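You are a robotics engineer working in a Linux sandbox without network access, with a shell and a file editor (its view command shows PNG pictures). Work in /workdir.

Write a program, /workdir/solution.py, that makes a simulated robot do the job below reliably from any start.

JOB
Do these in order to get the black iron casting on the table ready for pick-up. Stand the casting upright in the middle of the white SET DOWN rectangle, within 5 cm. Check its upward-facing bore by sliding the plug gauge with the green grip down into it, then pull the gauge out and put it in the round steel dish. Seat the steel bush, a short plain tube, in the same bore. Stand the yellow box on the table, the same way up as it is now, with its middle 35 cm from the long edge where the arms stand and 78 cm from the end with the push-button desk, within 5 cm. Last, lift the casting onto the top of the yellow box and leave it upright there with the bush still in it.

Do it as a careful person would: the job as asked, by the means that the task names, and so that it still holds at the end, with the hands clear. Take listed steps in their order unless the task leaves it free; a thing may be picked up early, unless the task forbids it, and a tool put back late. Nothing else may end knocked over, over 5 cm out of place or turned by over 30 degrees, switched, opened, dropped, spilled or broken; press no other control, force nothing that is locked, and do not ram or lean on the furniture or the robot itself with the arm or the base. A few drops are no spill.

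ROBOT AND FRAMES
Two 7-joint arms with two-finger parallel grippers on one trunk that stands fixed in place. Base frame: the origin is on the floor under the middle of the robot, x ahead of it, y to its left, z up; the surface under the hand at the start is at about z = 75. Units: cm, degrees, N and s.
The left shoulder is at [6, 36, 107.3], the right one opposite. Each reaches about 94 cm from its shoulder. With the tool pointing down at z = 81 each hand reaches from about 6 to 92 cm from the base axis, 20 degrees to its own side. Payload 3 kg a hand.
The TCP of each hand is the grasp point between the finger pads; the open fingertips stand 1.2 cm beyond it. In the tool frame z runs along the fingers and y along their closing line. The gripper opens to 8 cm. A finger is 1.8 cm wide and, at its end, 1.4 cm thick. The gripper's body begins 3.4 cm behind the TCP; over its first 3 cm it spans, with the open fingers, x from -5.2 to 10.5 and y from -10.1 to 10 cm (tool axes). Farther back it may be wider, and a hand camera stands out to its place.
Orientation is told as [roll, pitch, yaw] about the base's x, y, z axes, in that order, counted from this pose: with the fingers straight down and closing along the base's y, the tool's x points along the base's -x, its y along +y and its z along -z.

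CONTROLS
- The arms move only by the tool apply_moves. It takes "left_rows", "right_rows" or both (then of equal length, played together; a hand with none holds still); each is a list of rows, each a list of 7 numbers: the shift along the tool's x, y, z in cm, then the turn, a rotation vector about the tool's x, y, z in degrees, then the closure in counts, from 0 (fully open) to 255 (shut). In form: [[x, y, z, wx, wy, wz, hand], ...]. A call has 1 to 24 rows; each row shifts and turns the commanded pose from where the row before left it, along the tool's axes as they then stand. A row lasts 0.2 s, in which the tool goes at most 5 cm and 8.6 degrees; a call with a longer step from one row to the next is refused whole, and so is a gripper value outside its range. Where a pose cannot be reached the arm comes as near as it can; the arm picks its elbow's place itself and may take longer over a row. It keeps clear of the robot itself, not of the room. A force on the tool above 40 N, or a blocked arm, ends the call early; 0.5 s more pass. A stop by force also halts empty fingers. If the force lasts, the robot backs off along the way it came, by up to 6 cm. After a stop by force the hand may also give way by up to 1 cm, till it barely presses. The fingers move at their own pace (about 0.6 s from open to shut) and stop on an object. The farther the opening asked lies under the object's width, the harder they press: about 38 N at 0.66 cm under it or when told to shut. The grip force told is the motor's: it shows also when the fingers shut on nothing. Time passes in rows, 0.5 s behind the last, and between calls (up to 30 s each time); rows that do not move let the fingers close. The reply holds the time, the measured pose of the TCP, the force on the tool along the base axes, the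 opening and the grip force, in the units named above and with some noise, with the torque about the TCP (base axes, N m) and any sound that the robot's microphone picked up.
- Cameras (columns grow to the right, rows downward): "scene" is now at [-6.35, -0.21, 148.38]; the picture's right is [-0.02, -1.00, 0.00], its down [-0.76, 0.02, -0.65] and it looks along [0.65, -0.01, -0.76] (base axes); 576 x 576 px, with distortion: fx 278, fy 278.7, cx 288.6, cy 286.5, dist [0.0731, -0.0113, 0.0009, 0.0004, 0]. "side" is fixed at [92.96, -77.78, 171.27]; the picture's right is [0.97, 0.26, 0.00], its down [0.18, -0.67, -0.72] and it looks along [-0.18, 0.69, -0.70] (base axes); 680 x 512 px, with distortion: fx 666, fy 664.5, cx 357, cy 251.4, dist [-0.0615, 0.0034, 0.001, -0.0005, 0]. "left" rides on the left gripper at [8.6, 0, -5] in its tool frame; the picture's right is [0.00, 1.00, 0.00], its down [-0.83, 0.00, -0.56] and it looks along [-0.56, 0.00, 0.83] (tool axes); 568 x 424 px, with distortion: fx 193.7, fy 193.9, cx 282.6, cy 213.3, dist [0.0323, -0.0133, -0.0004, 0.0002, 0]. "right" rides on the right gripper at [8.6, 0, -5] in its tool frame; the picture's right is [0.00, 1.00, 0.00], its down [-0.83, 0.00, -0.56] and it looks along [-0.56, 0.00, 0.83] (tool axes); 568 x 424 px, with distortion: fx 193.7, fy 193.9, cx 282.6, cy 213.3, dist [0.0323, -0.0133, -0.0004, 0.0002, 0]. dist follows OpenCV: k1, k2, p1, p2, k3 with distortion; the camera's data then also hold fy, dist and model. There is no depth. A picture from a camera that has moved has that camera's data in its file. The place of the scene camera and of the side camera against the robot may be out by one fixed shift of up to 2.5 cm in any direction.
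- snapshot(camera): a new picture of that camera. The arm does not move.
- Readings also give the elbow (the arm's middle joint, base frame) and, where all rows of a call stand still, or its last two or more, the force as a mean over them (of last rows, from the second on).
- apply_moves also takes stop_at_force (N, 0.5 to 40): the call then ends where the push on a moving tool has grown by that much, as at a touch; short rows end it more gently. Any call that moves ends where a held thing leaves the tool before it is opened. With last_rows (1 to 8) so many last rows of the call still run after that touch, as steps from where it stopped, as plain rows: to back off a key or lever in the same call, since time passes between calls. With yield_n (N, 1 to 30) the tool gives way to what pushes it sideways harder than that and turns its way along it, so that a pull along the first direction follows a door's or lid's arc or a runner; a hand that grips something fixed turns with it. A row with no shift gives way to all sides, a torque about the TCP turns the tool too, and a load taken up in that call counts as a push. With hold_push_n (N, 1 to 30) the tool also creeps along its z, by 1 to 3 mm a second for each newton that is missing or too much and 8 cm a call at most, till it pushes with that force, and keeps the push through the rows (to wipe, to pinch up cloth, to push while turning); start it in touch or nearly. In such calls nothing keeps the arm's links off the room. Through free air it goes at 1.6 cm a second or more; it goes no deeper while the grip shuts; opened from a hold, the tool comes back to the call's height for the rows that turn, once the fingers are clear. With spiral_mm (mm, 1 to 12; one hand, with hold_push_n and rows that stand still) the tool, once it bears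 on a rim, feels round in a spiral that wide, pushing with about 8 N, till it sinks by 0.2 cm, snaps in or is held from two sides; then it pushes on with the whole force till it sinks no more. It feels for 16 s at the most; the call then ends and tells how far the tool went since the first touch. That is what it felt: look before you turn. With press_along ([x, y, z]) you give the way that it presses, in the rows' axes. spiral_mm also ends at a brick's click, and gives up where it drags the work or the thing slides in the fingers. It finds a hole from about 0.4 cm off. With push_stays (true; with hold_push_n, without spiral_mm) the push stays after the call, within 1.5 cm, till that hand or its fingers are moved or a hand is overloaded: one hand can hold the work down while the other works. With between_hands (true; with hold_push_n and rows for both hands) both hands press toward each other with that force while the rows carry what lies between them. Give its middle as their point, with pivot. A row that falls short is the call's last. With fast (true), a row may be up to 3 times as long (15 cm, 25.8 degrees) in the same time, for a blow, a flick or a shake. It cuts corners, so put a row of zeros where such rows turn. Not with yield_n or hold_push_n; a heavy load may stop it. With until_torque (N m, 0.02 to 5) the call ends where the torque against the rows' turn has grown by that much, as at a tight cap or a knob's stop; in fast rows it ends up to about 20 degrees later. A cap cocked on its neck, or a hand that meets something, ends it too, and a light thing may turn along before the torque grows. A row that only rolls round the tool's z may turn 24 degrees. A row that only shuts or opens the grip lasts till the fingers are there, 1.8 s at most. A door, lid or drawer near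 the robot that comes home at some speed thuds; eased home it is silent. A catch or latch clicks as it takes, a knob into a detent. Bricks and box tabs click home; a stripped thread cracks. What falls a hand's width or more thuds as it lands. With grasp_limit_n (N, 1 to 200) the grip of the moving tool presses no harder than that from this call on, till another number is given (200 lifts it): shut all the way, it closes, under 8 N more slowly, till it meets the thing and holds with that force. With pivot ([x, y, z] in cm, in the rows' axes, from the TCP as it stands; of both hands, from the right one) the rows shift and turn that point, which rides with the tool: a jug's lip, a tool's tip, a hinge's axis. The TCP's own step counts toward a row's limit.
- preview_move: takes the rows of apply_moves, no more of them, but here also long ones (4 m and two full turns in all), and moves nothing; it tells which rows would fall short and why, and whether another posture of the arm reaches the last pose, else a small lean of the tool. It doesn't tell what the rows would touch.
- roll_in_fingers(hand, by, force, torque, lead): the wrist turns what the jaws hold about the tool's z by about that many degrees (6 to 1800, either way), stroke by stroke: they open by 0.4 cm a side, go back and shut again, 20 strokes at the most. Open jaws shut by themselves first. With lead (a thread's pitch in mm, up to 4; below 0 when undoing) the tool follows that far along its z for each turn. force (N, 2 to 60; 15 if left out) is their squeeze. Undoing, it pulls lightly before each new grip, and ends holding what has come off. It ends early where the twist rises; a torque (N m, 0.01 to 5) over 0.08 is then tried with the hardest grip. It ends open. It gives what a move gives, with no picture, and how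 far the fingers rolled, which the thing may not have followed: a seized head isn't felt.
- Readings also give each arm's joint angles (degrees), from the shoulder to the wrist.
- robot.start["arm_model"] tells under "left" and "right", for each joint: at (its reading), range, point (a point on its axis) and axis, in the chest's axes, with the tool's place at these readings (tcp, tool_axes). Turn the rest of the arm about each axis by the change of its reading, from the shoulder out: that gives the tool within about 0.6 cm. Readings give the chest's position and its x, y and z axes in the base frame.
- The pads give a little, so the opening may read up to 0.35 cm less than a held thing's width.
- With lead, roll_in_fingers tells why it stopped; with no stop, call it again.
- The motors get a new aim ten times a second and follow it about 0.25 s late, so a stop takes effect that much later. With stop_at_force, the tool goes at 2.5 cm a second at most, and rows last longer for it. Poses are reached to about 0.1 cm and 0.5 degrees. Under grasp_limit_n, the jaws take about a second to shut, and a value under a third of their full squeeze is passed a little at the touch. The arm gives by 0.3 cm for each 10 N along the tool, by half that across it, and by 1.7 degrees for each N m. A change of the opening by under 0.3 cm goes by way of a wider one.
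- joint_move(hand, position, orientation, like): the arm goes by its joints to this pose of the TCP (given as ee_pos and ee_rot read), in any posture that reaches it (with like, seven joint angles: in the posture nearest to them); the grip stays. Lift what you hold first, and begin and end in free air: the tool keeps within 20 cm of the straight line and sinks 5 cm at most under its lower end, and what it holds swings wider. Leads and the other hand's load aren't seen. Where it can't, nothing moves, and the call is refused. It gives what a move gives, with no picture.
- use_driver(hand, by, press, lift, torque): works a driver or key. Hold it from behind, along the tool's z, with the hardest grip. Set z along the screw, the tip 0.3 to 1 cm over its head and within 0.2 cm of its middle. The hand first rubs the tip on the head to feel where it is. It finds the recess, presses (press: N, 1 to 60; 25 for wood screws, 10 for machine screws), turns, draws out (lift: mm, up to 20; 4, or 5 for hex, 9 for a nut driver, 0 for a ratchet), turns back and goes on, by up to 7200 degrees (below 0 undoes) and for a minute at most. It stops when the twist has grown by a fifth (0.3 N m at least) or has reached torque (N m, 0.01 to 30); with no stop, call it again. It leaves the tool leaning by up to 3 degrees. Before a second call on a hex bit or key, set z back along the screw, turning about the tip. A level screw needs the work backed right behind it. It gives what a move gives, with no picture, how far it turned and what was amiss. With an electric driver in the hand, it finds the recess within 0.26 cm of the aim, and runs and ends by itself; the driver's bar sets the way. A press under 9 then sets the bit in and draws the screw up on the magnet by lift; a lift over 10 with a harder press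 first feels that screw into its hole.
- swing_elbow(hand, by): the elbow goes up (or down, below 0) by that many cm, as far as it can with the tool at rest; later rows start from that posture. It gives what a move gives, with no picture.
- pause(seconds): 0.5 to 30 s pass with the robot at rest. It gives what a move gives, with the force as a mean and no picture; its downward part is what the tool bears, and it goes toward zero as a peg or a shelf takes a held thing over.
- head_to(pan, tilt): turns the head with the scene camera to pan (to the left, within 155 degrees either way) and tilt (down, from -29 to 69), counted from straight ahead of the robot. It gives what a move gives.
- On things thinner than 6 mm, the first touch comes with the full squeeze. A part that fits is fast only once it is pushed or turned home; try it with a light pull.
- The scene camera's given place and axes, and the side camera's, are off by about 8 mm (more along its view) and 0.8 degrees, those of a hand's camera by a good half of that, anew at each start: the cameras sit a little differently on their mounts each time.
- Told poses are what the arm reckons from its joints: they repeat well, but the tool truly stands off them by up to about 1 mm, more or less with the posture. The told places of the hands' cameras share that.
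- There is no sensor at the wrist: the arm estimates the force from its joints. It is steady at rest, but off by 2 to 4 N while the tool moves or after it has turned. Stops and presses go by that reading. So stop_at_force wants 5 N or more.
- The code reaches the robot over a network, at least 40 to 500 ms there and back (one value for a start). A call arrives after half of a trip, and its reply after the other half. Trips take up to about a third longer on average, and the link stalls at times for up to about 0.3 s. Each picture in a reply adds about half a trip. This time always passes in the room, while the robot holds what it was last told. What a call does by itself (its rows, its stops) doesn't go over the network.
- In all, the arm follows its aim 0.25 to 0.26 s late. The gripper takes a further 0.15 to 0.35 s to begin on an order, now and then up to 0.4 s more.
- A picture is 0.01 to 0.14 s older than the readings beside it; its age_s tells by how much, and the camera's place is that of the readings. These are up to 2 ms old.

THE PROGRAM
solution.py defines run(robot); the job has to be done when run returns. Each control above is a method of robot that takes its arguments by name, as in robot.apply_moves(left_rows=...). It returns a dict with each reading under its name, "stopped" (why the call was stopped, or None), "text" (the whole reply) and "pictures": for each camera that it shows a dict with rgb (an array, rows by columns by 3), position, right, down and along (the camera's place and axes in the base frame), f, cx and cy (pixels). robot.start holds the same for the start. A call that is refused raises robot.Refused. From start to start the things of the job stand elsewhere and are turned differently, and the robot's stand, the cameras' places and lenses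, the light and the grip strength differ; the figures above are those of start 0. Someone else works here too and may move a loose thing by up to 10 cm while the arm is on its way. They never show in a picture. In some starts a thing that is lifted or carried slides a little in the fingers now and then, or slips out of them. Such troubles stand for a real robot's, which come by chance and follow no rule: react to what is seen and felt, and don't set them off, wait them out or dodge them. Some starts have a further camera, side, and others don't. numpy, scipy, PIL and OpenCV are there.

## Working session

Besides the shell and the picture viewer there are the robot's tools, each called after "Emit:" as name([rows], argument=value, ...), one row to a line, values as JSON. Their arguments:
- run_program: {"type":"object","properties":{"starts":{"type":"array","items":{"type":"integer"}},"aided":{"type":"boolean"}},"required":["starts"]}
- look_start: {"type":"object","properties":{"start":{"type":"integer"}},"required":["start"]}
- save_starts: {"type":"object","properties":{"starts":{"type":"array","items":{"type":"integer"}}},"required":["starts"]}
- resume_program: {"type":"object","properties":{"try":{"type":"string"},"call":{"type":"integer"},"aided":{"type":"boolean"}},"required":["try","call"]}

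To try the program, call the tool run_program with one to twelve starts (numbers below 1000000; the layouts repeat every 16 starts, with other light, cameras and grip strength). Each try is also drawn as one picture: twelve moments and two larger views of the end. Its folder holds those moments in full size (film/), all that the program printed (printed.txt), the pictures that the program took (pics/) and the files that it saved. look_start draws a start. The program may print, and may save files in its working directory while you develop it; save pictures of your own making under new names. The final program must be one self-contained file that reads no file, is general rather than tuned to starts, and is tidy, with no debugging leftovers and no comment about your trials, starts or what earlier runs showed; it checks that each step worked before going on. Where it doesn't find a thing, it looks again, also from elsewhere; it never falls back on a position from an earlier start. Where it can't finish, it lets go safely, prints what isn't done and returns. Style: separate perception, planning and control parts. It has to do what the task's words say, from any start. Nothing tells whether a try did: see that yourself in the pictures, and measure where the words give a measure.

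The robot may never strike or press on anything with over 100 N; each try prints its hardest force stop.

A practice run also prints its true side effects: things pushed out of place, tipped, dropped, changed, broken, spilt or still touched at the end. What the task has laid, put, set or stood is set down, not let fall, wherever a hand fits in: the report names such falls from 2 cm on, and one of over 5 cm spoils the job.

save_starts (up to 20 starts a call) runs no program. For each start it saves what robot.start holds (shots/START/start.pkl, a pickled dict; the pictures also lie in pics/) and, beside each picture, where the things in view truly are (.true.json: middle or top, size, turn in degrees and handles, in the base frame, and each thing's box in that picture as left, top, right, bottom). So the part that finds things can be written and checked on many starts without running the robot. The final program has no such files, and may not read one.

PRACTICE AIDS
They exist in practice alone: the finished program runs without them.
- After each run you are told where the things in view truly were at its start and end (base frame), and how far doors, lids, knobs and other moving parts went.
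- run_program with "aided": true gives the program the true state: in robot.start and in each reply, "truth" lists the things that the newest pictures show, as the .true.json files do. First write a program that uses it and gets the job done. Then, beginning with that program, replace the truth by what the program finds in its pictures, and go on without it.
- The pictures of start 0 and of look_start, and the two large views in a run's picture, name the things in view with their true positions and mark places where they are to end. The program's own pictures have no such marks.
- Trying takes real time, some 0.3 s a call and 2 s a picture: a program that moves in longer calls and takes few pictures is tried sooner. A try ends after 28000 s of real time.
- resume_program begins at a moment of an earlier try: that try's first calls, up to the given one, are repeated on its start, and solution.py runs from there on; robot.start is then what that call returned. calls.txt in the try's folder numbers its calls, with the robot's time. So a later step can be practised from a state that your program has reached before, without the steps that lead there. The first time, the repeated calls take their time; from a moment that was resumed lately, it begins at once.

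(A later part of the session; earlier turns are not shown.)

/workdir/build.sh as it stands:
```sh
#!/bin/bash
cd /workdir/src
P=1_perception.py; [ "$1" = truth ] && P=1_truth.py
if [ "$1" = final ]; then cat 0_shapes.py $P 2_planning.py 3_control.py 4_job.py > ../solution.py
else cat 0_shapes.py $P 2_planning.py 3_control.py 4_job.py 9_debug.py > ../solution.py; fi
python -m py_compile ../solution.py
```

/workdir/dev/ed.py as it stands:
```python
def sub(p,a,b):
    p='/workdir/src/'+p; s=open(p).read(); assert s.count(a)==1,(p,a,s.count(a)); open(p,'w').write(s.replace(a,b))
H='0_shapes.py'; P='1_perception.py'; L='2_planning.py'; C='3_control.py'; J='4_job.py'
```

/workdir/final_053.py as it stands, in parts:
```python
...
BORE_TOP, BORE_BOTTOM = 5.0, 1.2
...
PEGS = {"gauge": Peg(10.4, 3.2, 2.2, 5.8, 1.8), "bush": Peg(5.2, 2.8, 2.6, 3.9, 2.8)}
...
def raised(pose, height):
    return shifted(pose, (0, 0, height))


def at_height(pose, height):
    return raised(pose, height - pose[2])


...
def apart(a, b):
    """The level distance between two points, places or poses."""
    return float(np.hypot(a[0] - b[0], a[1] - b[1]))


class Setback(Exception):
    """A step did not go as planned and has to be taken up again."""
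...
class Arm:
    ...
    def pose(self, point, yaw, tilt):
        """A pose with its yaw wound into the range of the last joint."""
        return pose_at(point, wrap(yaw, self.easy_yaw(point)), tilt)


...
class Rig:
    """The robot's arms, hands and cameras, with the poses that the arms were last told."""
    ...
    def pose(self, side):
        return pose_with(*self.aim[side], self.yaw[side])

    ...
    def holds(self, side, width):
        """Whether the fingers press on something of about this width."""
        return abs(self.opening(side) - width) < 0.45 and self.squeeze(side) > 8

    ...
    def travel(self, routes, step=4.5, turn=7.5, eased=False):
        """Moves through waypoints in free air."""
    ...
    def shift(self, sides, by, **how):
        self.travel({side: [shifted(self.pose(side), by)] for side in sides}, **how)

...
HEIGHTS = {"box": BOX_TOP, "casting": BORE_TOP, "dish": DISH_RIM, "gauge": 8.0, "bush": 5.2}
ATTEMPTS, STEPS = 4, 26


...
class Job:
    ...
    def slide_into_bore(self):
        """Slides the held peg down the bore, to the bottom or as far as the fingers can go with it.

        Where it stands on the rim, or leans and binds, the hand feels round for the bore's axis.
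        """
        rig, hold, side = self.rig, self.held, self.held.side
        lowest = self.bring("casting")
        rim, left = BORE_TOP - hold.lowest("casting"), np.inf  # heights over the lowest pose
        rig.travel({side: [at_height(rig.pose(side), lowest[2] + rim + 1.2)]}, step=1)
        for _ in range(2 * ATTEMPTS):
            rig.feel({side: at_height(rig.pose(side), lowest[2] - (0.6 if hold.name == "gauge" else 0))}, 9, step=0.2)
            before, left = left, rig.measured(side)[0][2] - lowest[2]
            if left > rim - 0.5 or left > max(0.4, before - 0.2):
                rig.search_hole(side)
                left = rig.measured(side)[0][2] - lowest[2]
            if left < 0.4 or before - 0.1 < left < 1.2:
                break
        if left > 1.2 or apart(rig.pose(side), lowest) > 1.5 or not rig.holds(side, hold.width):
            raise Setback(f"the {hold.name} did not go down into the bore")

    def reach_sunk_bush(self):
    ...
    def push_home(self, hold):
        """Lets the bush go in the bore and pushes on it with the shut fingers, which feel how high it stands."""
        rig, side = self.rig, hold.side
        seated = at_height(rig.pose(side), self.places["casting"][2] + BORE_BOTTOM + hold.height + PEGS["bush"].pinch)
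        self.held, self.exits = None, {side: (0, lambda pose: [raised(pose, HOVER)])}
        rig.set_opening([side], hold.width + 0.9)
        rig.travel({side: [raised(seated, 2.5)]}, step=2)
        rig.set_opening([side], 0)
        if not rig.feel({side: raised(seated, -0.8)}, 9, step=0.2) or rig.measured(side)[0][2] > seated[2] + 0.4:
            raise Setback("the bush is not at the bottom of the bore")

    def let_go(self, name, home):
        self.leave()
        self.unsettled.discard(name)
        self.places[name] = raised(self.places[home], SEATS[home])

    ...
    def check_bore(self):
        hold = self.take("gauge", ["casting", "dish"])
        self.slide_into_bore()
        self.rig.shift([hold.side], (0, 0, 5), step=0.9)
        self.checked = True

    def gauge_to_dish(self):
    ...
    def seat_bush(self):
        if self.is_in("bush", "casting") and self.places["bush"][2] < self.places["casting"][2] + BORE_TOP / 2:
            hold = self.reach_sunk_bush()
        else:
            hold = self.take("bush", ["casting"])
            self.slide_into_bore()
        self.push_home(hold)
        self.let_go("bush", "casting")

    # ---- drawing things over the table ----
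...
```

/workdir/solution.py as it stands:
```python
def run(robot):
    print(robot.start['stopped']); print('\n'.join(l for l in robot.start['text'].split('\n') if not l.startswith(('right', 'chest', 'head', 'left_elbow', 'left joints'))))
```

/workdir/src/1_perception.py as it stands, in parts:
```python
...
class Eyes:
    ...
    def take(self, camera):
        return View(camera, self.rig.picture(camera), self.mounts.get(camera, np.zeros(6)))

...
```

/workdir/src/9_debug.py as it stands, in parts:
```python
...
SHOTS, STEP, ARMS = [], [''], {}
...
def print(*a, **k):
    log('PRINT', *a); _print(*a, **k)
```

```bash
cd /workdir; cp final_053.py solution.py; mv final_053.py dev/; cd dev; python - <<'EOF'
from ed import *
sub(J, '''        Where it stands on the rim, or leans and binds, the hand feels round for the bore's axis.
        """''', '''        Where it stands on the rim, or leans and binds, the hand feels round for the bore's axis.
        Returns by how much the hand has stayed short of its lowest pose.
        """''')
sub(J, '''            if left < 0.4 or before - 0.1 < left < 1.2:
                break
        if left > 1.2 or apart(rig.pose(side), lowest) > 1.5 or not rig.holds(side, hold.width):
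            raise Setback(f"the {hold.name} did not go down into the bore")
''', '''            if left < 0.4 or before - 0.1 < left < rim - GUIDED:
                break
        if left > rim - GUIDED or apart(rig.pose(side), lowest) > 1.5 or not rig.holds(side, hold.width):
            raise Setback(f"the {hold.name} did not go down into the bore")
        return left
''')
sub(J, '''ATTEMPTS, STEPS = 4, 26
''', '''GUIDED = 1.2  # a peg this far down the bore stays in it by itself
ATTEMPTS, STEPS = 4, 26
''')
sub(J, '''        """Lets the bush go in the bore and pushes on it with the shut fingers, which feel how high it stands."""
        rig, side = self.rig, hold.side
        seated = at_height(rig.pose(side), self.places["casting"][2] + BORE_BOTTOM + hold.height + PEGS["bush"].pinch)
''', '''        """Lets a peg go in the bore and pushes on it with the shut fingers, which feel how high it stands."""
        rig, side, name = self.rig, hold.side, hold.name
        seated = at_height(rig.pose(side), self.places["casting"][2] + BORE_BOTTOM + hold.height + PEGS[name].pinch)
''')
sub(J, '''        rig.travel({side: [raised(seated, 2.5)]}, step=2)
''', '''        rig.travel({side: [raised(seated, 3)]}, step=2)
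''')
sub(J, '''            raise Setback("the bush is not at the bottom of the bore")
''', '''            raise Setback(f"the {name} is not at the bottom of the bore")
        self.let_go(name, "casting")
''')
sub(J, '''        self.push_home(hold)
        self.let_go("bush", "casting")
''', '''        self.push_home(hold)
''')
sub(J, '''        hold = self.take("gauge", ["casting", "dish"])
        self.slide_into_bore()
        self.rig.shift([hold.side], (0, 0, 5), step=0.9)
        self.checked = True
''', '''        """Slides the gauge down the bore. If the hand stays high, the gauge either binds or has slid in the fingers."""
        hold = self.take("gauge", ["casting", "dish"])
        if self.slide_into_bore() < 1.0:
            self.rig.shift([hold.side], (0, 0, 5), step=0.9)
        else:
            self.push_home(hold)
        self.checked = True
''')
EOF
cd ..; awk 'length > 120' src/[024]_*.py src/3_*.py src/1_perception.py
./build.sh; cat >> solution.py <<'EOF'

# ---- practice: take the gauge 1.7 cm too high the first time, and stop after the dish ----
_feel, _state = Rig.feel, {'done': False}
def feel(self, goals, force, step=0.5):
    if traceback.extract_stack()[-2].name == 'reach_peg' and STEP[0] == 'check_bore' and not _state['done']:
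        _state['done'] = True
        goals = {s: raised(g, 1.7) for s, g in goals.items()}
    return _feel(self, goals, force, step)
Rig.feel = feel
_ph = Job.push_home
def push_home(self, hold):
    print('  push_home', hold); return _ph(self, hold)
Job.push_home = push_home
class Enough(BaseException): pass
def seat(self): raise Enough
Job.seat_bush = seat
_run2 = run
def run(robot):
    try: _run2(robot)
    except Enough: print('enough')
EOF
```

```text
(no output)
```

Emit:
run_program(starts=[13,3,6,8], aided=true)

```text
start 13: the program ran to its end; ended at 248 s after 137 calls; force stops 0; side effects: none; picture: runs/057_start13/film.png
truly, at the start (base frame, cm): iron casting middle [34.4, -5.4, 79.9], turned -75.0 degrees; fixture table set-down area top [61.0, 27.0, 75.0], turned 180.0 degrees; plug gauge middle [46.1, 13.7, 80.2], turned 92.0 degrees; bore top [33.1, -2.1, 76.2], turned -75.0 degrees; steel parts dish middle [36.5, 30.7, 77.1], turned 38.0 degrees; steel bush middle [53.8, -0.8, 77.6], turned 43.0 degrees; yellow box middle [74.2, -24.7, 85.8], turned -92.0 degrees; fixture table top [83.0, 13.0, 75.0], turned 180.0 degrees
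truly, at the end (base frame, cm): iron casting middle [61.1, 26.9, 79.9], turned -89.0 degrees; fixture table set-down area top [61.0, 27.0, 75.0], turned 180.0 degrees; plug gauge middle [36.6, 30.8, 81.6], turned -151.0 degrees; bore top [60.6, 30.4, 76.2], turned -89.0 degrees; steel parts dish middle [36.5, 30.7, 77.1], turned 38.0 degrees; steel bush middle [53.8, -0.8, 77.6], turned 43.0 degrees; yellow box middle [74.2, -24.7, 85.8], turned -92.0 degrees; fixture table top [83.0, 13.0, 75.0], turned 180.0 degrees; outer green start button middle [57.5, 58.7, 81.8], slid to -0.0 (shut 0.0, open 0.4); blue reset button middle [63.5, 58.7, 81.8], slid to -0.0 (shut 0.0, open 0.4); red emergency stop middle [70.5, 58.7, 83.6], slid to 0.0 (shut 0.0, open 0.8)
truly, parts that move: outer green start button slides from 0 (shut) to 4 (open) mm: -0 at the start, -0 to -0 on the way, -0 at the end; blue reset button slides from 0 (shut) to 4 (open) mm: -0 at the start, -0 to -0 on the way, -0 at the end; red emergency stop slides from 0 (shut) to 8 (open) mm: 0 at the start, 0 to 0 on the way, 0 at the end; power switch turns from 0 (shut) to 90 (open) degrees: 90 at the start, 90 to 90 on the way, 90 at the end; pressure knob turns from 0 (shut) to 240 (open) degrees: 150 at the start, 150 to 150 on the way, 150 at the end; inner green start button slides from 0 (shut) to 4 (open) mm: -0 at the start, -0 to -0 on the way, -0 at the end
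  SLID plug gauge [-0.07 -0.1  -1.73] 1
  push_home Hold(name='gauge', side='left', tilt=-12, height=np.float64(9.560897642616549), width=3.2, play=2.4)
enough

start 3: the program ran to its end; ended at 307 s after 168 calls; force stops 0; side effects: none; picture: runs/057_start3/film.png
truly, at the start (base frame, cm): iron casting middle [50.4, -27.7, 79.9], turned 81.0 degrees; fixture table set-down area top [61.0, 17.0, 75.0], turned -180.0 degrees; plug gauge middle [46.6, 7.5, 80.2], turned 87.0 degrees; bore top [50.3, -31.2, 76.2], turned 81.0 degrees; steel parts dish middle [32.7, 10.7, 77.1], turned -153.0 degrees; steel bush middle [58.8, 2.7, 77.6], turned 114.0 degrees; yellow box middle [73.0, -28.4, 85.8], turned 0.0 degrees; fixture table top [83.0, 3.0, 75.0], turned -180.0 degrees
truly, at the end (base frame, cm): iron casting middle [60.8, 17.0, 79.9], turned 89.0 degrees; fixture table set-down area top [61.0, 17.0, 75.0], turned -180.0 degrees; plug gauge middle [32.8, 10.7, 81.6], turned 176.0 degrees; bore top [61.1, 13.5, 76.2], turned 89.0 degrees; steel parts dish middle [32.7, 10.7, 77.1], turned -153.0 degrees; steel bush middle [58.8, 2.7, 77.6], turned 114.0 degrees; yellow box middle [77.1, -34.1, 85.8], turned 1.0 degrees; fixture table top [83.0, 3.0, 75.0], turned -180.0 degrees; outer green start button middle [57.5, 48.7, 81.8], slid to -0.0 (shut 0.0, open 0.4); blue reset button middle [63.5, 48.7, 81.8], slid to -0.0 (shut 0.0, open 0.4); red emergency stop middle [70.5, 48.7, 83.6], slid to 0.0 (shut 0.0, open 0.8)
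truly, parts that move: outer green start button slides from 0 (shut) to 4 (open) mm: -0 at the start, -0 to -0 on the way, -0 at the end; blue reset button slides from 0 (shut) to 4 (open) mm: -0 at the start, -0 to -0 on the way, -0 at the end; red emergency stop slides from 0 (shut) to 8 (open) mm: 0 at the start, 0 to 0 on the way, 0 at the end; power switch turns from 0 (shut) to 90 (open) degrees: 90 at the start, 90 to 90 on the way, 90 at the end; pressure knob turns from 0 (shut) to 240 (open) degrees: 150 at the start, 150 to 150 on the way, 150 at the end
  aside box [ 73.03 -28.33  75.     0.58] [array([ 77.03, -34.33,  75.  ,   0.58])]
  SLID plug gauge [ 0.    0.06 -1.73] 0
  push_home Hold(name='gauge', side='right', tilt=0, height=np.float64(9.399999999999999), width=3.2, play=2.4)
enough

start 6: the program ran to its end; ended at 246 s after 139 calls; force stops 0; side effects: none; picture: runs/057_start6/film.png
truly, at the start (base frame, cm): iron casting middle [43.0, -6.2, 79.9], turned -90.0 degrees; fixture table set-down area top [61.0, 12.0, 75.0], turned 180.0 degrees; plug gauge middle [50.4, 16.0, 80.2], turned -73.0 degrees; bore top [42.6, -2.7, 76.2], turned -90.0 degrees; steel parts dish middle [34.1, 26.5, 77.1], turned -142.0 degrees; steel bush middle [68.5, -4.2, 77.6], turned -22.0 degrees; yellow box middle [73.0, -27.2, 85.8], turned 0.0 degrees; fixture table top [83.0, -2.0, 75.0], turned 180.0 degrees
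truly, at the end (base frame, cm): iron casting middle [60.9, 12.2, 79.9], turned -89.0 degrees; fixture table set-down area top [61.0, 12.0, 75.0], turned 180.0 degrees; plug gauge middle [34.0, 26.4, 81.6], turned -56.0 degrees; bore top [60.5, 15.7, 76.2], turned -89.0 degrees; steel parts dish middle [34.1, 26.5, 77.1], turned -142.0 degrees; steel bush middle [68.5, -4.2, 77.6], turned -22.0 degrees; yellow box middle [73.0, -27.2, 85.8], turned 0.0 degrees; fixture table top [83.0, -2.0, 75.0], turned 180.0 degrees; outer green start button middle [57.5, 43.7, 81.8], slid to -0.0 (shut 0.0, open 0.4); blue reset button middle [63.5, 43.7, 81.8], slid to -0.0 (shut 0.0, open 0.4); red emergency stop middle [70.5, 43.7, 83.6], slid to 0.0 (shut 0.0, open 0.8)
truly, parts that move: outer green start button slides from 0 (shut) to 4 (open) mm: -0 at the start, -0 to -0 on the way, -0 at the end; blue reset button slides from 0 (shut) to 4 (open) mm: -0 at the start, -0 to -0 on the way, -0 at the end; red emergency stop slides from 0 (shut) to 8 (open) mm: 0 at the start, 0 to 0 on the way, 0 at the end; power switch turns from 0 (shut) to 90 (open) degrees: 90 at the start, 90 to 90 on the way, 90 at the end
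  SLID plug gauge [ 0.19 -0.07 -1.65] 1
  push_home Hold(name='gauge', side='left', tilt=-12, height=np.float64(9.560897642616549), width=3.2, play=2.4)
enough

start 8: the program ran to its end; ended at 273 s after 139 calls; force stops 0; side effects: none; picture: runs/057_start8/film.png
truly, at the start (base frame, cm): iron casting middle [48.2, -22.1, 79.9], turned -63.0 degrees; fixture table set-down area top [66.0, 17.0, 75.0], turned -180.0 degrees; plug gauge middle [53.0, 12.1, 80.2], turned 135.0 degrees; bore top [46.3, -19.1, 76.2], turned -63.0 degrees; steel parts dish middle [48.0, 30.8, 77.1], turned 91.0 degrees; steel bush middle [70.6, -8.5, 77.6], turned 40.0 degrees; yellow box middle [84.4, -37.0, 85.8], turned 91.0 degrees; fixture table top [88.0, 3.0, 75.0], turned -180.0 degrees
truly, at the end (base frame, cm): iron casting middle [65.8, 17.2, 79.9], turned -59.0 degrees; fixture table set-down area top [66.0, 17.0, 75.0], turned -180.0 degrees; plug gauge middle [47.8, 30.8, 81.6], turned -136.0 degrees; bore top [63.7, 20.0, 76.2], turned -59.0 degrees; steel parts dish middle [48.0, 30.8, 77.1], turned 91.0 degrees; steel bush middle [70.6, -8.5, 77.6], turned 40.0 degrees; yellow box middle [84.4, -37.0, 85.8], turned 91.0 degrees; fixture table top [88.0, 3.0, 75.0], turned -180.0 degrees; outer green start button middle [62.5, 48.7, 81.8], slid to -0.0 (shut 0.0, open 0.4); blue reset button middle [68.5, 48.7, 81.8], slid to -0.0 (shut 0.0, open 0.4); red emergency stop middle [75.5, 48.7, 83.6], slid to 0.0 (shut 0.0, open 0.8); power switch middle [82.5, 48.7, 82.4], turned to 90.0 degrees (shut 0.0, open 90.0)
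truly, parts that move: outer green start button slides from 0 (shut) to 4 (open) mm: -0 at the start, -0 to -0 on the way, -0 at the end; blue reset button slides from 0 (shut) to 4 (open) mm: -0 at the start, -0 to -0 on the way, -0 at the end; red emergency stop slides from 0 (shut) to 8 (open) mm: 0 at the start, 0 to 0 on the way, 0 at the end; power switch turns from 0 (shut) to 90 (open) degrees: 90 at the start, 90 to 90 on the way, 90 at the end; pressure knob turns from 0 (shut) to 240 (open) degrees: 150 at the start, 150 to 150 on the way, 150 at the end; inner green start button slides from 0 (shut) to 4 (open) mm: -0 at the start, -0 to -0 on the way, -0 at the end
  SLID plug gauge [-0.04 -0.12 -1.65] 1
  push_home Hold(name='gauge', side='left', tilt=0, height=np.float64(9.399999999999999), width=3.2, play=2.4)
enough
```

```bash
cd /workdir; ./build.sh final; md5sum solution.py; cp solution.py dev/final_058.py; awk 'length > 120' solution.py | wc -l; grep -c -i -E "pickle|practice|traceback|\.truth" solution.py; tail -3 solution.py
```

```text
9773eeed5ae4bc8ff057b1562a52ae10  solution.py
0
0

def run(robot):
    Job(robot).do()
```

Emit:
run_program(starts=[136,137,138,139,140,141,142,143,144,145,146,147])

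```text
start 136: the program ran to its end; ended at 456 s after 256 calls; force stops 0; side effects: none; picture: runs/058_start136/film.png
truly, at the start (base frame, cm): iron casting middle [48.2, -22.1, 79.9], turned -63.0 degrees; fixture table set-down area top [66.0, 17.0, 75.0], turned -180.0 degrees; plug gauge middle [53.0, 12.1, 80.2], turned 135.0 degrees; bore top [46.3, -19.1, 76.2], turned -63.0 degrees; steel parts dish middle [48.0, 30.8, 77.1], turned 91.0 degrees; steel bush middle [70.6, -8.5, 77.6], turned 40.0 degrees; yellow box middle [84.4, -37.0, 85.8], turned 91.0 degrees; fixture table top [88.0, 3.0, 75.0], turned -180.0 degrees
truly, at the end (base frame, cm): iron casting middle [65.0, -18.8, 101.5], turned -59.0 degrees; fixture table set-down area top [66.0, 17.0, 75.0], turned -180.0 degrees; plug gauge middle [48.1, 30.9, 81.6], turned -150.0 degrees; bore top [62.9, -16.0, 97.8], turned -59.0 degrees; steel parts dish middle [48.0, 30.8, 77.1], turned 91.0 degrees; steel bush middle [62.8, -15.9, 100.4], turned 146.0 degrees; yellow box middle [65.2, -19.8, 85.8], turned 90.0 degrees; fixture table top [88.0, 3.0, 75.0], turned -180.0 degrees; outer green start button middle [62.5, 48.7, 81.8], slid to -0.0 (shut 0.0, open 0.4); blue reset button middle [68.5, 48.7, 81.8], slid to -0.0 (shut 0.0, open 0.4)
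truly, parts that move: outer green start button slides from 0 (shut) to 4 (open) mm: -0 at the start, -0 to -0 on the way, -0 at the end; blue reset button slides from 0 (shut) to 4 (open) mm: -0 at the start, -0 to -0 on the way, -0 at the end; red emergency stop slides from 0 (shut) to 8 (open) mm: 0 at the start, 0 to 0 on the way, 0 at the end; power switch turns from 0 (shut) to 90 (open) degrees: 90 at the start, 90 to 90 on the way, 90 at the end; marking punch slides from 0 (shut) to 52 (open) mm: 0 at the start, 0 to 0 on the way, 0 at the end
The job is done.

start 137: the program ran to its end; ended at 487 s after 256 calls; force stops 0; side effects: none; picture: runs/058_start137/film.png
truly, at the start (base frame, cm): iron casting middle [36.9, -3.8, 79.9], turned 178.0 degrees; fixture table set-down area top [56.0, 22.0, 75.0], turned 180.0 degrees; plug gauge middle [45.7, 19.5, 80.2], turned -179.0 degrees; bore top [40.4, -3.5, 76.2], turned 178.0 degrees; steel parts dish middle [38.4, 41.8, 77.1], turned -133.0 degrees; steel bush middle [54.3, -3.5, 77.6], turned -121.0 degrees; yellow box middle [68.0, -19.1, 85.8], turned 0.0 degrees; fixture table top [78.0, 8.0, 75.0], turned 180.0 degrees; red emergency stop middle [65.5, 53.7, 83.6], slid to 0.0 (shut 0.0, open 0.8); outer green start button middle [52.5, 53.7, 81.8], slid to -0.0 (shut 0.0, open 0.4); blue reset button middle [58.5, 53.7, 81.8], slid to -0.0 (shut 0.0, open 0.4)
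truly, at the end (base frame, cm): iron casting middle [55.2, -15.2, 101.5], turned -91.0 degrees; fixture table set-down area top [56.0, 22.0, 75.0], turned 180.0 degrees; plug gauge middle [38.1, 41.5, 81.6], turned -74.0 degrees; bore top [54.9, -11.7, 97.8], turned -91.0 degrees; steel parts dish middle [38.4, 41.8, 77.1], turned -133.0 degrees; steel bush middle [54.8, -11.7, 100.4], turned -17.0 degrees; yellow box middle [54.4, -14.9, 85.8], turned -2.0 degrees; fixture table top [78.0, 8.0, 75.0], turned 180.0 degrees; outer green start button middle [52.5, 53.7, 81.8], slid to -0.0 (shut 0.0, open 0.4); blue reset button middle [58.5, 53.7, 81.8], slid to -0.0 (shut 0.0, open 0.4); red emergency stop middle [65.5, 53.7, 83.6], slid to 0.0 (shut 0.0, open 0.8)
truly, parts that move: red emergency stop slides from 0 (shut) to 8 (open) mm: 0 at the start, 0 to 0 on the way, 0 at the end; outer green start button slides from 0 (shut) to 4 (open) mm: -0 at the start, -0 to -0 on the way, -0 at the end; blue reset button slides from 0 (shut) to 4 (open) mm: -0 at the start, -0 to -0 on the way, -0 at the end; power switch turns from 0 (shut) to 90 (open) degrees: 90 at the start, 90 to 90 on the way, 90 at the end
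The job is done.

start 138: the program ran to its end; ended at 516 s after 289 calls; force stops 0; side effects: none; picture: runs/058_start138/film.png
truly, at the start (base frame, cm): iron casting middle [46.0, -18.0, 79.9], turned 29.0 degrees; fixture table set-down area top [61.0, 22.0, 75.0], turned -180.0 degrees; plug gauge middle [50.7, 7.9, 80.2], turned 46.0 degrees; bore top [43.1, -20.1, 76.2], turned 29.0 degrees; steel parts dish middle [40.1, 26.6, 77.1], turned 42.0 degrees; steel bush middle [61.0, -9.2, 77.6], turned 58.0 degrees; yellow box middle [69.4, -35.1, 85.8], turned 88.0 degrees; fixture table top [83.0, 8.0, 75.0], turned -180.0 degrees
truly, at the end (base frame, cm): iron casting middle [60.3, -14.0, 101.5], turned 120.0 degrees; fixture table set-down area top [61.0, 22.0, 75.0], turned -180.0 degrees; plug gauge middle [39.9, 26.5, 81.6], turned -60.0 degrees; bore top [62.4, -16.8, 97.8], turned 120.0 degrees; steel parts dish middle [40.1, 26.6, 77.1], turned 42.0 degrees; steel bush middle [62.4, -16.8, 100.4], turned 14.0 degrees; yellow box middle [60.3, -14.8, 85.8], turned 89.0 degrees; fixture table top [83.0, 8.0, 75.0], turned -180.0 degrees; outer green start button middle [57.5, 53.7, 81.8], slid to -0.0 (shut 0.0, open 0.4); blue reset button middle [63.5, 53.7, 81.8], slid to -0.0 (shut 0.0, open 0.4)
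truly, parts that move: outer green start button slides from 0 (shut) to 4 (open) mm: -0 at the start, -0 to -0 on the way, -0 at the end; blue reset button slides from 0 (shut) to 4 (open) mm: -0 at the start, -0 to -0 on the way, -0 at the end; red emergency stop slides from 0 (shut) to 8 (open) mm: 0 at the start, 0 to 0 on the way, 0 at the end; marking punch slides from 0 (shut) to 52 (open) mm: 0 at the start, 0 to 0 on the way, 0 at the end; power switch turns from 0 (shut) to 90 (open) degrees: 90 at the start, 90 to 90 on the way, 90 at the end; pressure knob turns from 0 (shut) to 240 (open) degrees: 150 at the start, 150 to 150 on the way, 150 at the end; inner green start button slides from 0 (shut) to 4 (open) mm: -0 at the start, -0 to -0 on the way, -0 at the end
The job is done.

start 139: the program ran to its end; ended at 520 s after 308 calls; force stops 0; side effects: none; picture: runs/058_start139/film.png
truly, at the start (base frame, cm): iron casting middle [49.4, -5.0, 79.9], turned -96.0 degrees; fixture table set-down area top [61.0, 17.0, 75.0], turned 180.0 degrees; plug gauge middle [39.8, 5.9, 80.2], turned 63.0 degrees; bore top [49.4, -1.5, 76.2], turned -96.0 degrees; steel parts dish middle [33.2, 25.6, 77.1], turned 96.0 degrees; steel bush middle [76.1, 1.4, 77.6], turned -154.0 degrees; yellow box middle [73.0, -27.2, 85.8], turned 0.0 degrees; fixture table top [83.0, 3.0, 75.0], turned 180.0 degrees
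truly, at the end (base frame, cm): iron casting middle [60.9, -19.6, 101.5], turned -89.0 degrees; fixture table set-down area top [61.0, 17.0, 75.0], turned 180.0 degrees; plug gauge middle [33.2, 25.6, 81.6], turned 123.0 degrees; bore top [60.5, -16.1, 97.8], turned -89.0 degrees; steel parts dish middle [33.2, 25.6, 77.1], turned 96.0 degrees; steel bush middle [60.5, -16.0, 100.4], turned -93.0 degrees; yellow box middle [59.9, -19.5, 85.8], turned 0.0 degrees; fixture table top [83.0, 3.0, 75.0], turned 180.0 degrees; outer green start button middle [57.5, 48.7, 81.8], slid to -0.0 (shut 0.0, open 0.4); blue reset button middle [63.5, 48.7, 81.8], slid to -0.0 (shut 0.0, open 0.4); red emergency stop middle [70.5, 48.7, 83.6], slid to 0.0 (shut 0.0, open 0.8)
truly, parts that move: outer green start button slides from 0 (shut) to 4 (open) mm: -0 at the start, -0 to -0 on the way, -0 at the end; blue reset button slides from 0 (shut) to 4 (open) mm: -0 at the start, -0 to -0 on the way, -0 at the end; red emergency stop slides from 0 (shut) to 8 (open) mm: 0 at the start, 0 to 0 on the way, 0 at the end; power switch turns from 0 (shut) to 90 (open) degrees: 90 at the start, 90 to 90 on the way, 90 at the end; pressure knob turns from 0 (shut) to 240 (open) degrees: 150 at the start, 150 to 150 on the way, 150 at the end
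Setback: stopped in row 7 (left hand): the held thing left the tool; the commanded pose is now the measured one
The job is done.

start 140: the program ran to its end; ended at 898 s after 464 calls; force stops 0; side effects: none; picture: runs/058_start140/film.png
truly, at the start (base frame, cm): iron casting middle [43.7, -19.3, 79.9], turned 73.0 degrees; fixture table set-down area top [71.0, 27.0, 75.0], turned 180.0 degrees; plug gauge middle [55.9, 11.2, 80.2], turned -93.0 degrees; bore top [43.0, -22.8, 76.2], turned 73.0 degrees; steel parts dish middle [44.9, 28.4, 77.1], turned -143.0 degrees; steel bush middle [70.9, 8.6, 77.6], turned 75.0 degrees; yellow box middle [83.0, -29.4, 85.8], turned 0.0 degrees; fixture table top [93.0, 13.0, 75.0], turned 180.0 degrees
truly, at the end (base frame, cm): iron casting middle [70.7, -9.9, 101.5], turned 121.0 degrees; fixture table set-down area top [71.0, 27.0, 75.0], turned 180.0 degrees; plug gauge middle [45.3, 28.7, 81.6], turned -169.0 degrees; bore top [72.9, -12.8, 97.8], turned 121.0 degrees; steel parts dish middle [44.9, 28.4, 77.1], turned -143.0 degrees; steel bush middle [72.9, -12.7, 100.4], turned -25.0 degrees; yellow box middle [69.9, -9.8, 85.8], turned -1.0 degrees; fixture table top [93.0, 13.0, 75.0], turned 180.0 degrees
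truly, parts that move: outer green start button slides from 0 (shut) to 4 (open) mm: -0 at the start, -0 to -0 on the way, -0 at the end; blue reset button slides from 0 (shut) to 4 (open) mm: -0 at the start, -0 to -0 on the way, -0 at the end; red emergency stop slides from 0 (shut) to 8 (open) mm: 0 at the start, 0 to 0 on the way, 0 at the end; power switch turns from 0 (shut) to 90 (open) degrees: 90 at the start, 90 to 90 on the way, 90 at the end; pressure knob turns from 0 (shut) to 240 (open) degrees: 150 at the start, 150 to 150 on the way, 150 at the end; inner green start button slides from 0 (shut) to 4 (open) mm: -0 at the start, -0 to -0 on the way, -0 at the end
Setback: stopped in row 21 (left hand): the held thing left the tool; the commanded pose is now the measured one
Setback: stopped in row 7 (left hand): the held thing left the tool; the commanded pose is now the measured one
The job is done.

start 141: the program ran to its end; ended at 552 s after 309 calls; force stops 0; side effects: none; picture: runs/058_start141/film.png
truly, at the start (base frame, cm): iron casting middle [34.4, -5.4, 79.9], turned -75.0 degrees; fixture table set-down area top [61.0, 27.0, 75.0], turned 180.0 degrees; plug gauge middle [46.1, 13.7, 80.2], turned 92.0 degrees; bore top [33.1, -2.1, 76.2], turned -75.0 degrees; steel parts dish middle [36.5, 30.7, 77.1], turned 38.0 degrees; steel bush middle [53.8, -0.8, 77.6], turned 43.0 degrees; yellow box middle [74.2, -24.7, 85.8], turned -92.0 degrees; fixture table top [83.0, 13.0, 75.0], turned 180.0 degrees
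truly, at the end (base frame, cm): iron casting middle [60.0, -10.5, 101.5], turned -64.0 degrees; fixture table set-down area top [61.0, 27.0, 75.0], turned 180.0 degrees; plug gauge middle [36.5, 30.6, 81.6], turned 136.0 degrees; bore top [58.1, -7.5, 97.8], turned -64.0 degrees; steel parts dish middle [36.5, 30.7, 77.1], turned 38.0 degrees; steel bush middle [58.1, -7.6, 100.4], turned 174.0 degrees; yellow box middle [59.9, -9.6, 85.8], turned -93.0 degrees; fixture table top [83.0, 13.0, 75.0], turned 180.0 degrees
truly, parts that move: outer green start button slides from 0 (shut) to 4 (open) mm: -0 at the start, -0 to -0 on the way, -0 at the end; blue reset button slides from 0 (shut) to 4 (open) mm: -0 at the start, -0 to -0 on the way, -0 at the end; red emergency stop slides from 0 (shut) to 8 (open) mm: 0 at the start, 0 to 0 on the way, 0 at the end; power switch turns from 0 (shut) to 90 (open) degrees: 90 at the start, 90 to 90 on the way, 90 at the end; pressure knob turns from 0 (shut) to 240 (open) degrees: 150 at the start, 150 to 150 on the way, 150 at the end; inner green start button slides from 0 (shut) to 4 (open) mm: -0 at the start, -0 to -0 on the way, -0 at the end; marking punch slides from 0 (shut) to 52 (open) mm: 0 at the start, 0 to 0 on the way, 0 at the end
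Setback: the hand met something on its way to the box
The job is done.

start 142: the program ran to its end; ended at 466 s after 244 calls; force stops 1, the hardest at 40 N; side effects: none; picture: runs/058_start142/film.png
truly, at the start (base frame, cm): iron casting middle [39.1, -4.5, 79.9], turned 96.0 degrees; fixture table set-down area top [61.0, 17.0, 75.0], turned 180.0 degrees; plug gauge middle [46.4, 21.3, 80.2], turned -131.0 degrees; bore top [39.9, -8.0, 76.2], turned 96.0 degrees; steel parts dish middle [35.2, 41.1, 77.1], turned -135.0 degrees; steel bush middle [68.7, -2.3, 77.6], turned -22.0 degrees; yellow box middle [81.7, -30.1, 85.8], turned -91.0 degrees; fixture table top [83.0, 3.0, 75.0], turned 180.0 degrees
truly, at the end (base frame, cm): iron casting middle [59.8, -21.0, 101.5], turned 118.0 degrees; fixture table set-down area top [61.0, 17.0, 75.0], turned 180.0 degrees; plug gauge middle [35.3, 41.0, 81.6], turned 169.0 degrees; bore top [61.7, -23.9, 97.8], turned 118.0 degrees; steel parts dish middle [35.2, 41.1, 77.1], turned -135.0 degrees; steel bush middle [61.8, -23.8, 100.4], turned -70.0 degrees; yellow box middle [59.8, -20.1, 85.8], turned -92.0 degrees; fixture table top [83.0, 3.0, 75.0], turned 180.0 degrees; outer green start button middle [57.5, 48.7, 81.8], slid to -0.0 (shut 0.0, open 0.4); blue reset button middle [63.5, 48.7, 81.8], slid to -0.0 (shut 0.0, open 0.4); red emergency stop middle [70.5, 48.7, 83.6], slid to 0.0 (shut 0.0, open 0.8)
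truly, parts that move: outer green start button slides from 0 (shut) to 4 (open) mm: -0 at the start, -0 to -0 on the way, -0 at the end; blue reset button slides from 0 (shut) to 4 (open) mm: -0 at the start, -0 to -0 on the way, -0 at the end; red emergency stop slides from 0 (shut) to 8 (open) mm: 0 at the start, 0 to 0 on the way, 0 at the end; power switch turns from 0 (shut) to 90 (open) degrees: 90 at the start, 90 to 90 on the way, 90 at the end
The job is done.

start 143: the program ran to its end; ended at 642 s after 357 calls; force stops 1, the hardest at 40 N; side effects: none; picture: runs/058_start143/film.png
truly, at the start (base frame, cm): iron casting middle [36.1, 0.6, 79.9], turned 82.0 degrees; fixture table set-down area top [61.0, 22.0, 75.0], turned -180.0 degrees; plug gauge middle [38.6, 19.6, 80.2], turned 150.0 degrees; bore top [36.0, -2.9, 76.2], turned 82.0 degrees; steel parts dish middle [37.0, 34.2, 77.1], turned 121.0 degrees; steel bush middle [53.8, -10.3, 77.6], turned -43.0 degrees; yellow box middle [82.9, -31.1, 85.8], turned 179.0 degrees; fixture table top [83.0, 8.0, 75.0], turned -180.0 degrees
truly, at the end (base frame, cm): iron casting middle [59.1, -14.3, 101.5], turned 91.0 degrees; fixture table set-down area top [61.0, 22.0, 75.0], turned -180.0 degrees; plug gauge middle [37.0, 34.3, 81.6], turned 151.0 degrees; bore top [59.5, -17.8, 97.8], turned 91.0 degrees; steel parts dish middle [37.0, 34.2, 77.1], turned 121.0 degrees; steel bush middle [59.5, -17.8, 100.4], turned -104.0 degrees; yellow box middle [60.0, -14.5, 85.8], turned 180.0 degrees; fixture table top [83.0, 8.0, 75.0], turned -180.0 degrees; outer green start button middle [57.5, 53.7, 81.8], slid to -0.0 (shut 0.0, open 0.4); blue reset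 button middle [63.5, 53.7, 81.8], slid to -0.0 (shut 0.0, open 0.4)
truly, parts that move: outer green start button slides from 0 (shut) to 4 (open) mm: -0 at the start, -0 to -0 on the way, -0 at the end; blue reset button slides from 0 (shut) to 4 (open) mm: -0 at the start, -0 to -0 on the way, -0 at the end; red emergency stop slides from 0 (shut) to 8 (open) mm: 0 at the start, 0 to 0 on the way, 0 at the end; marking punch slides from 0 (shut) to 52 (open) mm: 0 at the start, 0 to 0 on the way, 0 at the end; power switch turns from 0 (shut) to 90 (open) degrees: 90 at the start, 90 to 90 on the way, 90 at the end; pressure knob turns from 0 (shut) to 240 (open) degrees: 150 at the start, 150 to 150 on the way, 150 at the end
Setback: stopped in row 1 (left hand): the held thing left the tool; the commanded pose is now the measured one
Setback: stopped in row 7 (right hand): the force on the tool passed its limit at 40 N (the readings are from after the stop); th
The job is done.

start 144: the program ran to its end; ended at 437 s after 248 calls; force stops 0; side effects: none; picture: runs/058_start144/film.png
truly, at the start (base frame, cm): iron casting middle [43.8, -7.3, 79.9], turned -53.0 degrees; fixture table set-down area top [66.0, 12.0, 75.0], turned -180.0 degrees; plug gauge middle [46.2, 7.0, 80.2], turned 77.0 degrees; bore top [41.4, -4.7, 76.2], turned -53.0 degrees; steel parts dish middle [43.7, 25.0, 77.1], turned 170.0 degrees; steel bush middle [57.4, -18.4, 77.6], turned 65.0 degrees; yellow box middle [83.9, -29.7, 85.8], turned 89.0 degrees; fixture table top [88.0, -2.0, 75.0], turned -180.0 degrees
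truly, at the end (base frame, cm): iron casting middle [65.1, -24.1, 101.5], turned -62.0 degrees; fixture table set-down area top [66.0, 12.0, 75.0], turned -180.0 degrees; plug gauge middle [43.5, 24.8, 81.6], turned 161.0 degrees; bore top [63.1, -21.2, 97.8], turned -62.0 degrees; steel parts dish middle [43.7, 25.0, 77.1], turned 170.0 degrees; steel bush middle [63.0, -21.2, 100.4], turned 62.0 degrees; yellow box middle [65.1, -25.0, 85.8], turned 89.0 degrees; fixture table top [88.0, -2.0, 75.0], turned -180.0 degrees; outer green start button middle [62.5, 43.7, 81.8], slid to -0.0 (shut 0.0, open 0.4); blue reset button middle [68.5, 43.7, 81.8], slid to -0.0 (shut 0.0, open 0.4)
truly, parts that move: outer green start button slides from 0 (shut) to 4 (open) mm: -0 at the start, -0 to -0 on the way, -0 at the end; blue reset button slides from 0 (shut) to 4 (open) mm: -0 at the start, -0 to -0 on the way, -0 at the end; red emergency stop slides from 0 (shut) to 8 (open) mm: 0 at the start, 0 to 0 on the way, 0 at the end; power switch turns from 0 (shut) to 90 (open) degrees: 90 at the start, 90 to 90 on the way, 90 at the end; marking punch slides from 0 (shut) to 52 (open) mm: 0 at the start, 0 to 0 on the way, 0 at the end
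The job is done.

start 145: the program ran to its end; ended at 514 s after 280 calls; force stops 0; side effects: none; picture: runs/058_start145/film.png
truly, at the start (base frame, cm): iron casting middle [53.2, -23.8, 79.9], turned -111.0 degrees; fixture table set-down area top [66.0, 12.0, 75.0], turned -180.0 degrees; plug gauge middle [45.0, 11.5, 80.2], turned 77.0 degrees; bore top [54.1, -20.4, 76.2], turned -111.0 degrees; steel parts dish middle [41.0, 28.8, 77.1], turned -31.0 degrees; steel bush middle [75.6, -13.7, 77.6], turned 36.0 degrees; yellow box middle [78.0, -32.6, 85.8], turned 0.0 degrees; fixture table top [88.0, -2.0, 75.0], turned -180.0 degrees
truly, at the end (base frame, cm): iron casting middle [65.8, -24.9, 101.5], turned -59.0 degrees; fixture table set-down area top [66.0, 12.0, 75.0], turned -180.0 degrees; plug gauge middle [41.0, 28.8, 81.6], turned 136.0 degrees; bore top [63.7, -22.1, 97.8], turned -59.0 degrees; steel parts dish middle [41.0, 28.8, 77.1], turned -31.0 degrees; steel bush middle [63.8, -22.1, 100.4], turned 51.0 degrees; yellow box middle [65.0, -24.9, 85.8], turned 1.0 degrees; fixture table top [88.0, -2.0, 75.0], turned -180.0 degrees; outer green start button middle [62.5, 43.7, 81.8], slid to -0.0 (shut 0.0, open 0.4); blue reset button middle [68.5, 43.7, 81.8], slid to -0.0 (shut 0.0, open 0.4)
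truly, parts that move: outer green start button slides from 0 (shut) to 4 (open) mm: -0 at the start, -0 to -0 on the way, -0 at the end; blue reset button slides from 0 (shut) to 4 (open) mm: -0 at the start, -0 to -0 on the way, -0 at the end; red emergency stop slides from 0 (shut) to 8 (open) mm: 0 at the start, 0 to 0 on the way, 0 at the end; marking punch slides from 0 (shut) to 52 (open) mm: 0 at the start, 0 to 0 on the way, 0 at the end; power switch turns from 0 (shut) to 90 (open) degrees: 90 at the start, 90 to 90 on the way, 90 at the end; pressure knob turns from 0 (shut) to 240 (open) degrees: 150 at the start, 150 to 150 on the way, 150 at the end; inner green start button slides from 0 (shut) to 4 (open) mm: -0 at the start, -0 to -0 on the way, -0 at the end
The job is done.

start 146: the program ran to its end; ended at 528 s after 304 calls; force stops 0; side effects: none; picture: runs/058_start146/film.png
truly, at the start (base frame, cm): iron casting middle [51.6, -10.9, 79.9], turned 166.0 degrees; fixture table set-down area top [66.0, 12.0, 75.0], turned -180.0 degrees; plug gauge middle [49.6, 17.7, 80.2], turned -98.0 degrees; bore top [55.1, -11.4, 76.2], turned 166.0 degrees; steel parts dish middle [45.5, 31.0, 77.1], turned -124.0 degrees; steel bush middle [68.2, -1.4, 77.6], turned -152.0 degrees; yellow box middle [83.0, -36.9, 85.8], turned 2.0 degrees; fixture table top [88.0, -2.0, 75.0], turned -180.0 degrees
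truly, at the end (base frame, cm): iron casting middle [65.6, -24.4, 101.5], turned 121.0 degrees; fixture table set-down area top [66.0, 12.0, 75.0], turned -180.0 degrees; plug gauge middle [45.6, 31.0, 81.6], turned -172.0 degrees; bore top [67.7, -27.2, 97.8], turned 121.0 degrees; steel parts dish middle [45.5, 31.0, 77.1], turned -124.0 degrees; steel bush middle [67.6, -27.3, 100.4], turned 0.0 degrees; yellow box middle [65.1, -24.6, 85.8], turned 1.0 degrees; fixture table top [88.0, -2.0, 75.0], turned -180.0 degrees; outer green start button middle [62.5, 43.7, 81.8], slid to -0.0 (shut 0.0, open 0.4); blue reset button middle [68.5, 43.7, 81.8], slid to -0.0 (shut 0.0, open 0.4)
truly, parts that move: outer green start button slides from 0 (shut) to 4 (open) mm: -0 at the start, -0 to -0 on the way, -0 at the end; blue reset button slides from 0 (shut) to 4 (open) mm: -0 at the start, -0 to -0 on the way, -0 at the end; red emergency stop slides from 0 (shut) to 8 (open) mm: 0 at the start, 0 to 0 on the way, 0 at the end; power switch turns from 0 (shut) to 90 (open) degrees: 90 at the start, 90 to 90 on the way, 90 at the end
The job is done.

start 147: the program ran to its end; ended at 475 s after 280 calls; force stops 0; side effects: none; picture: runs/058_start147/film.png
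truly, at the start (base frame, cm): iron casting middle [50.4, -27.7, 79.9], turned 81.0 degrees; fixture table set-down area top [61.0, 17.0, 75.0], turned -180.0 degrees; plug gauge middle [46.6, 7.5, 80.2], turned 87.0 degrees; bore top [50.3, -31.2, 76.2], turned 81.0 degrees; steel parts dish middle [32.7, 10.7, 77.1], turned -153.0 degrees; steel bush middle [58.8, 2.7, 77.6], turned 114.0 degrees; yellow box middle [73.0, -28.4, 85.8], turned 0.0 degrees; fixture table top [83.0, 3.0, 75.0], turned -180.0 degrees
truly, at the end (base frame, cm): iron casting middle [60.8, -19.6, 101.5], turned 91.0 degrees; fixture table set-down area top [61.0, 17.0, 75.0], turned -180.0 degrees; plug gauge middle [32.7, 10.7, 81.6], turned 161.0 degrees; bore top [61.3, -23.1, 97.8], turned 91.0 degrees; steel parts dish middle [32.7, 10.7, 77.1], turned -153.0 degrees; steel bush middle [61.3, -23.0, 100.4], turned -126.0 degrees; yellow box middle [60.0, -19.9, 85.8], turned 0.0 degrees; fixture table top [83.0, 3.0, 75.0], turned -180.0 degrees; outer green start button middle [57.5, 48.7, 81.8], slid to -0.0 (shut 0.0, open 0.4); blue reset button middle [63.5, 48.7, 81.8], slid to -0.0 (shut 0.0, open 0.4); red emergency stop middle [70.5, 48.7, 83.6], slid to 0.0 (shut 0.0, open 0.8)
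truly, parts that move: outer green start button slides from 0 (shut) to 4 (open) mm: -0 at the start, -0 to -0 on the way, -0 at the end; blue reset button slides from 0 (shut) to 4 (open) mm: -0 at the start, -0 to -0 on the way, -0 at the end; red emergency stop slides from 0 (shut) to 8 (open) mm: 0 at the start, 0 to 0 on the way, 0 at the end; power switch turns from 0 (shut) to 90 (open) degrees: 90 at the start, 90 to 90 on the way, 90 at the end; pressure knob turns from 0 (shut) to 240 (open) degrees: 150 at the start, 150 to 150 on the way, 150 at the end
The job is done.
```

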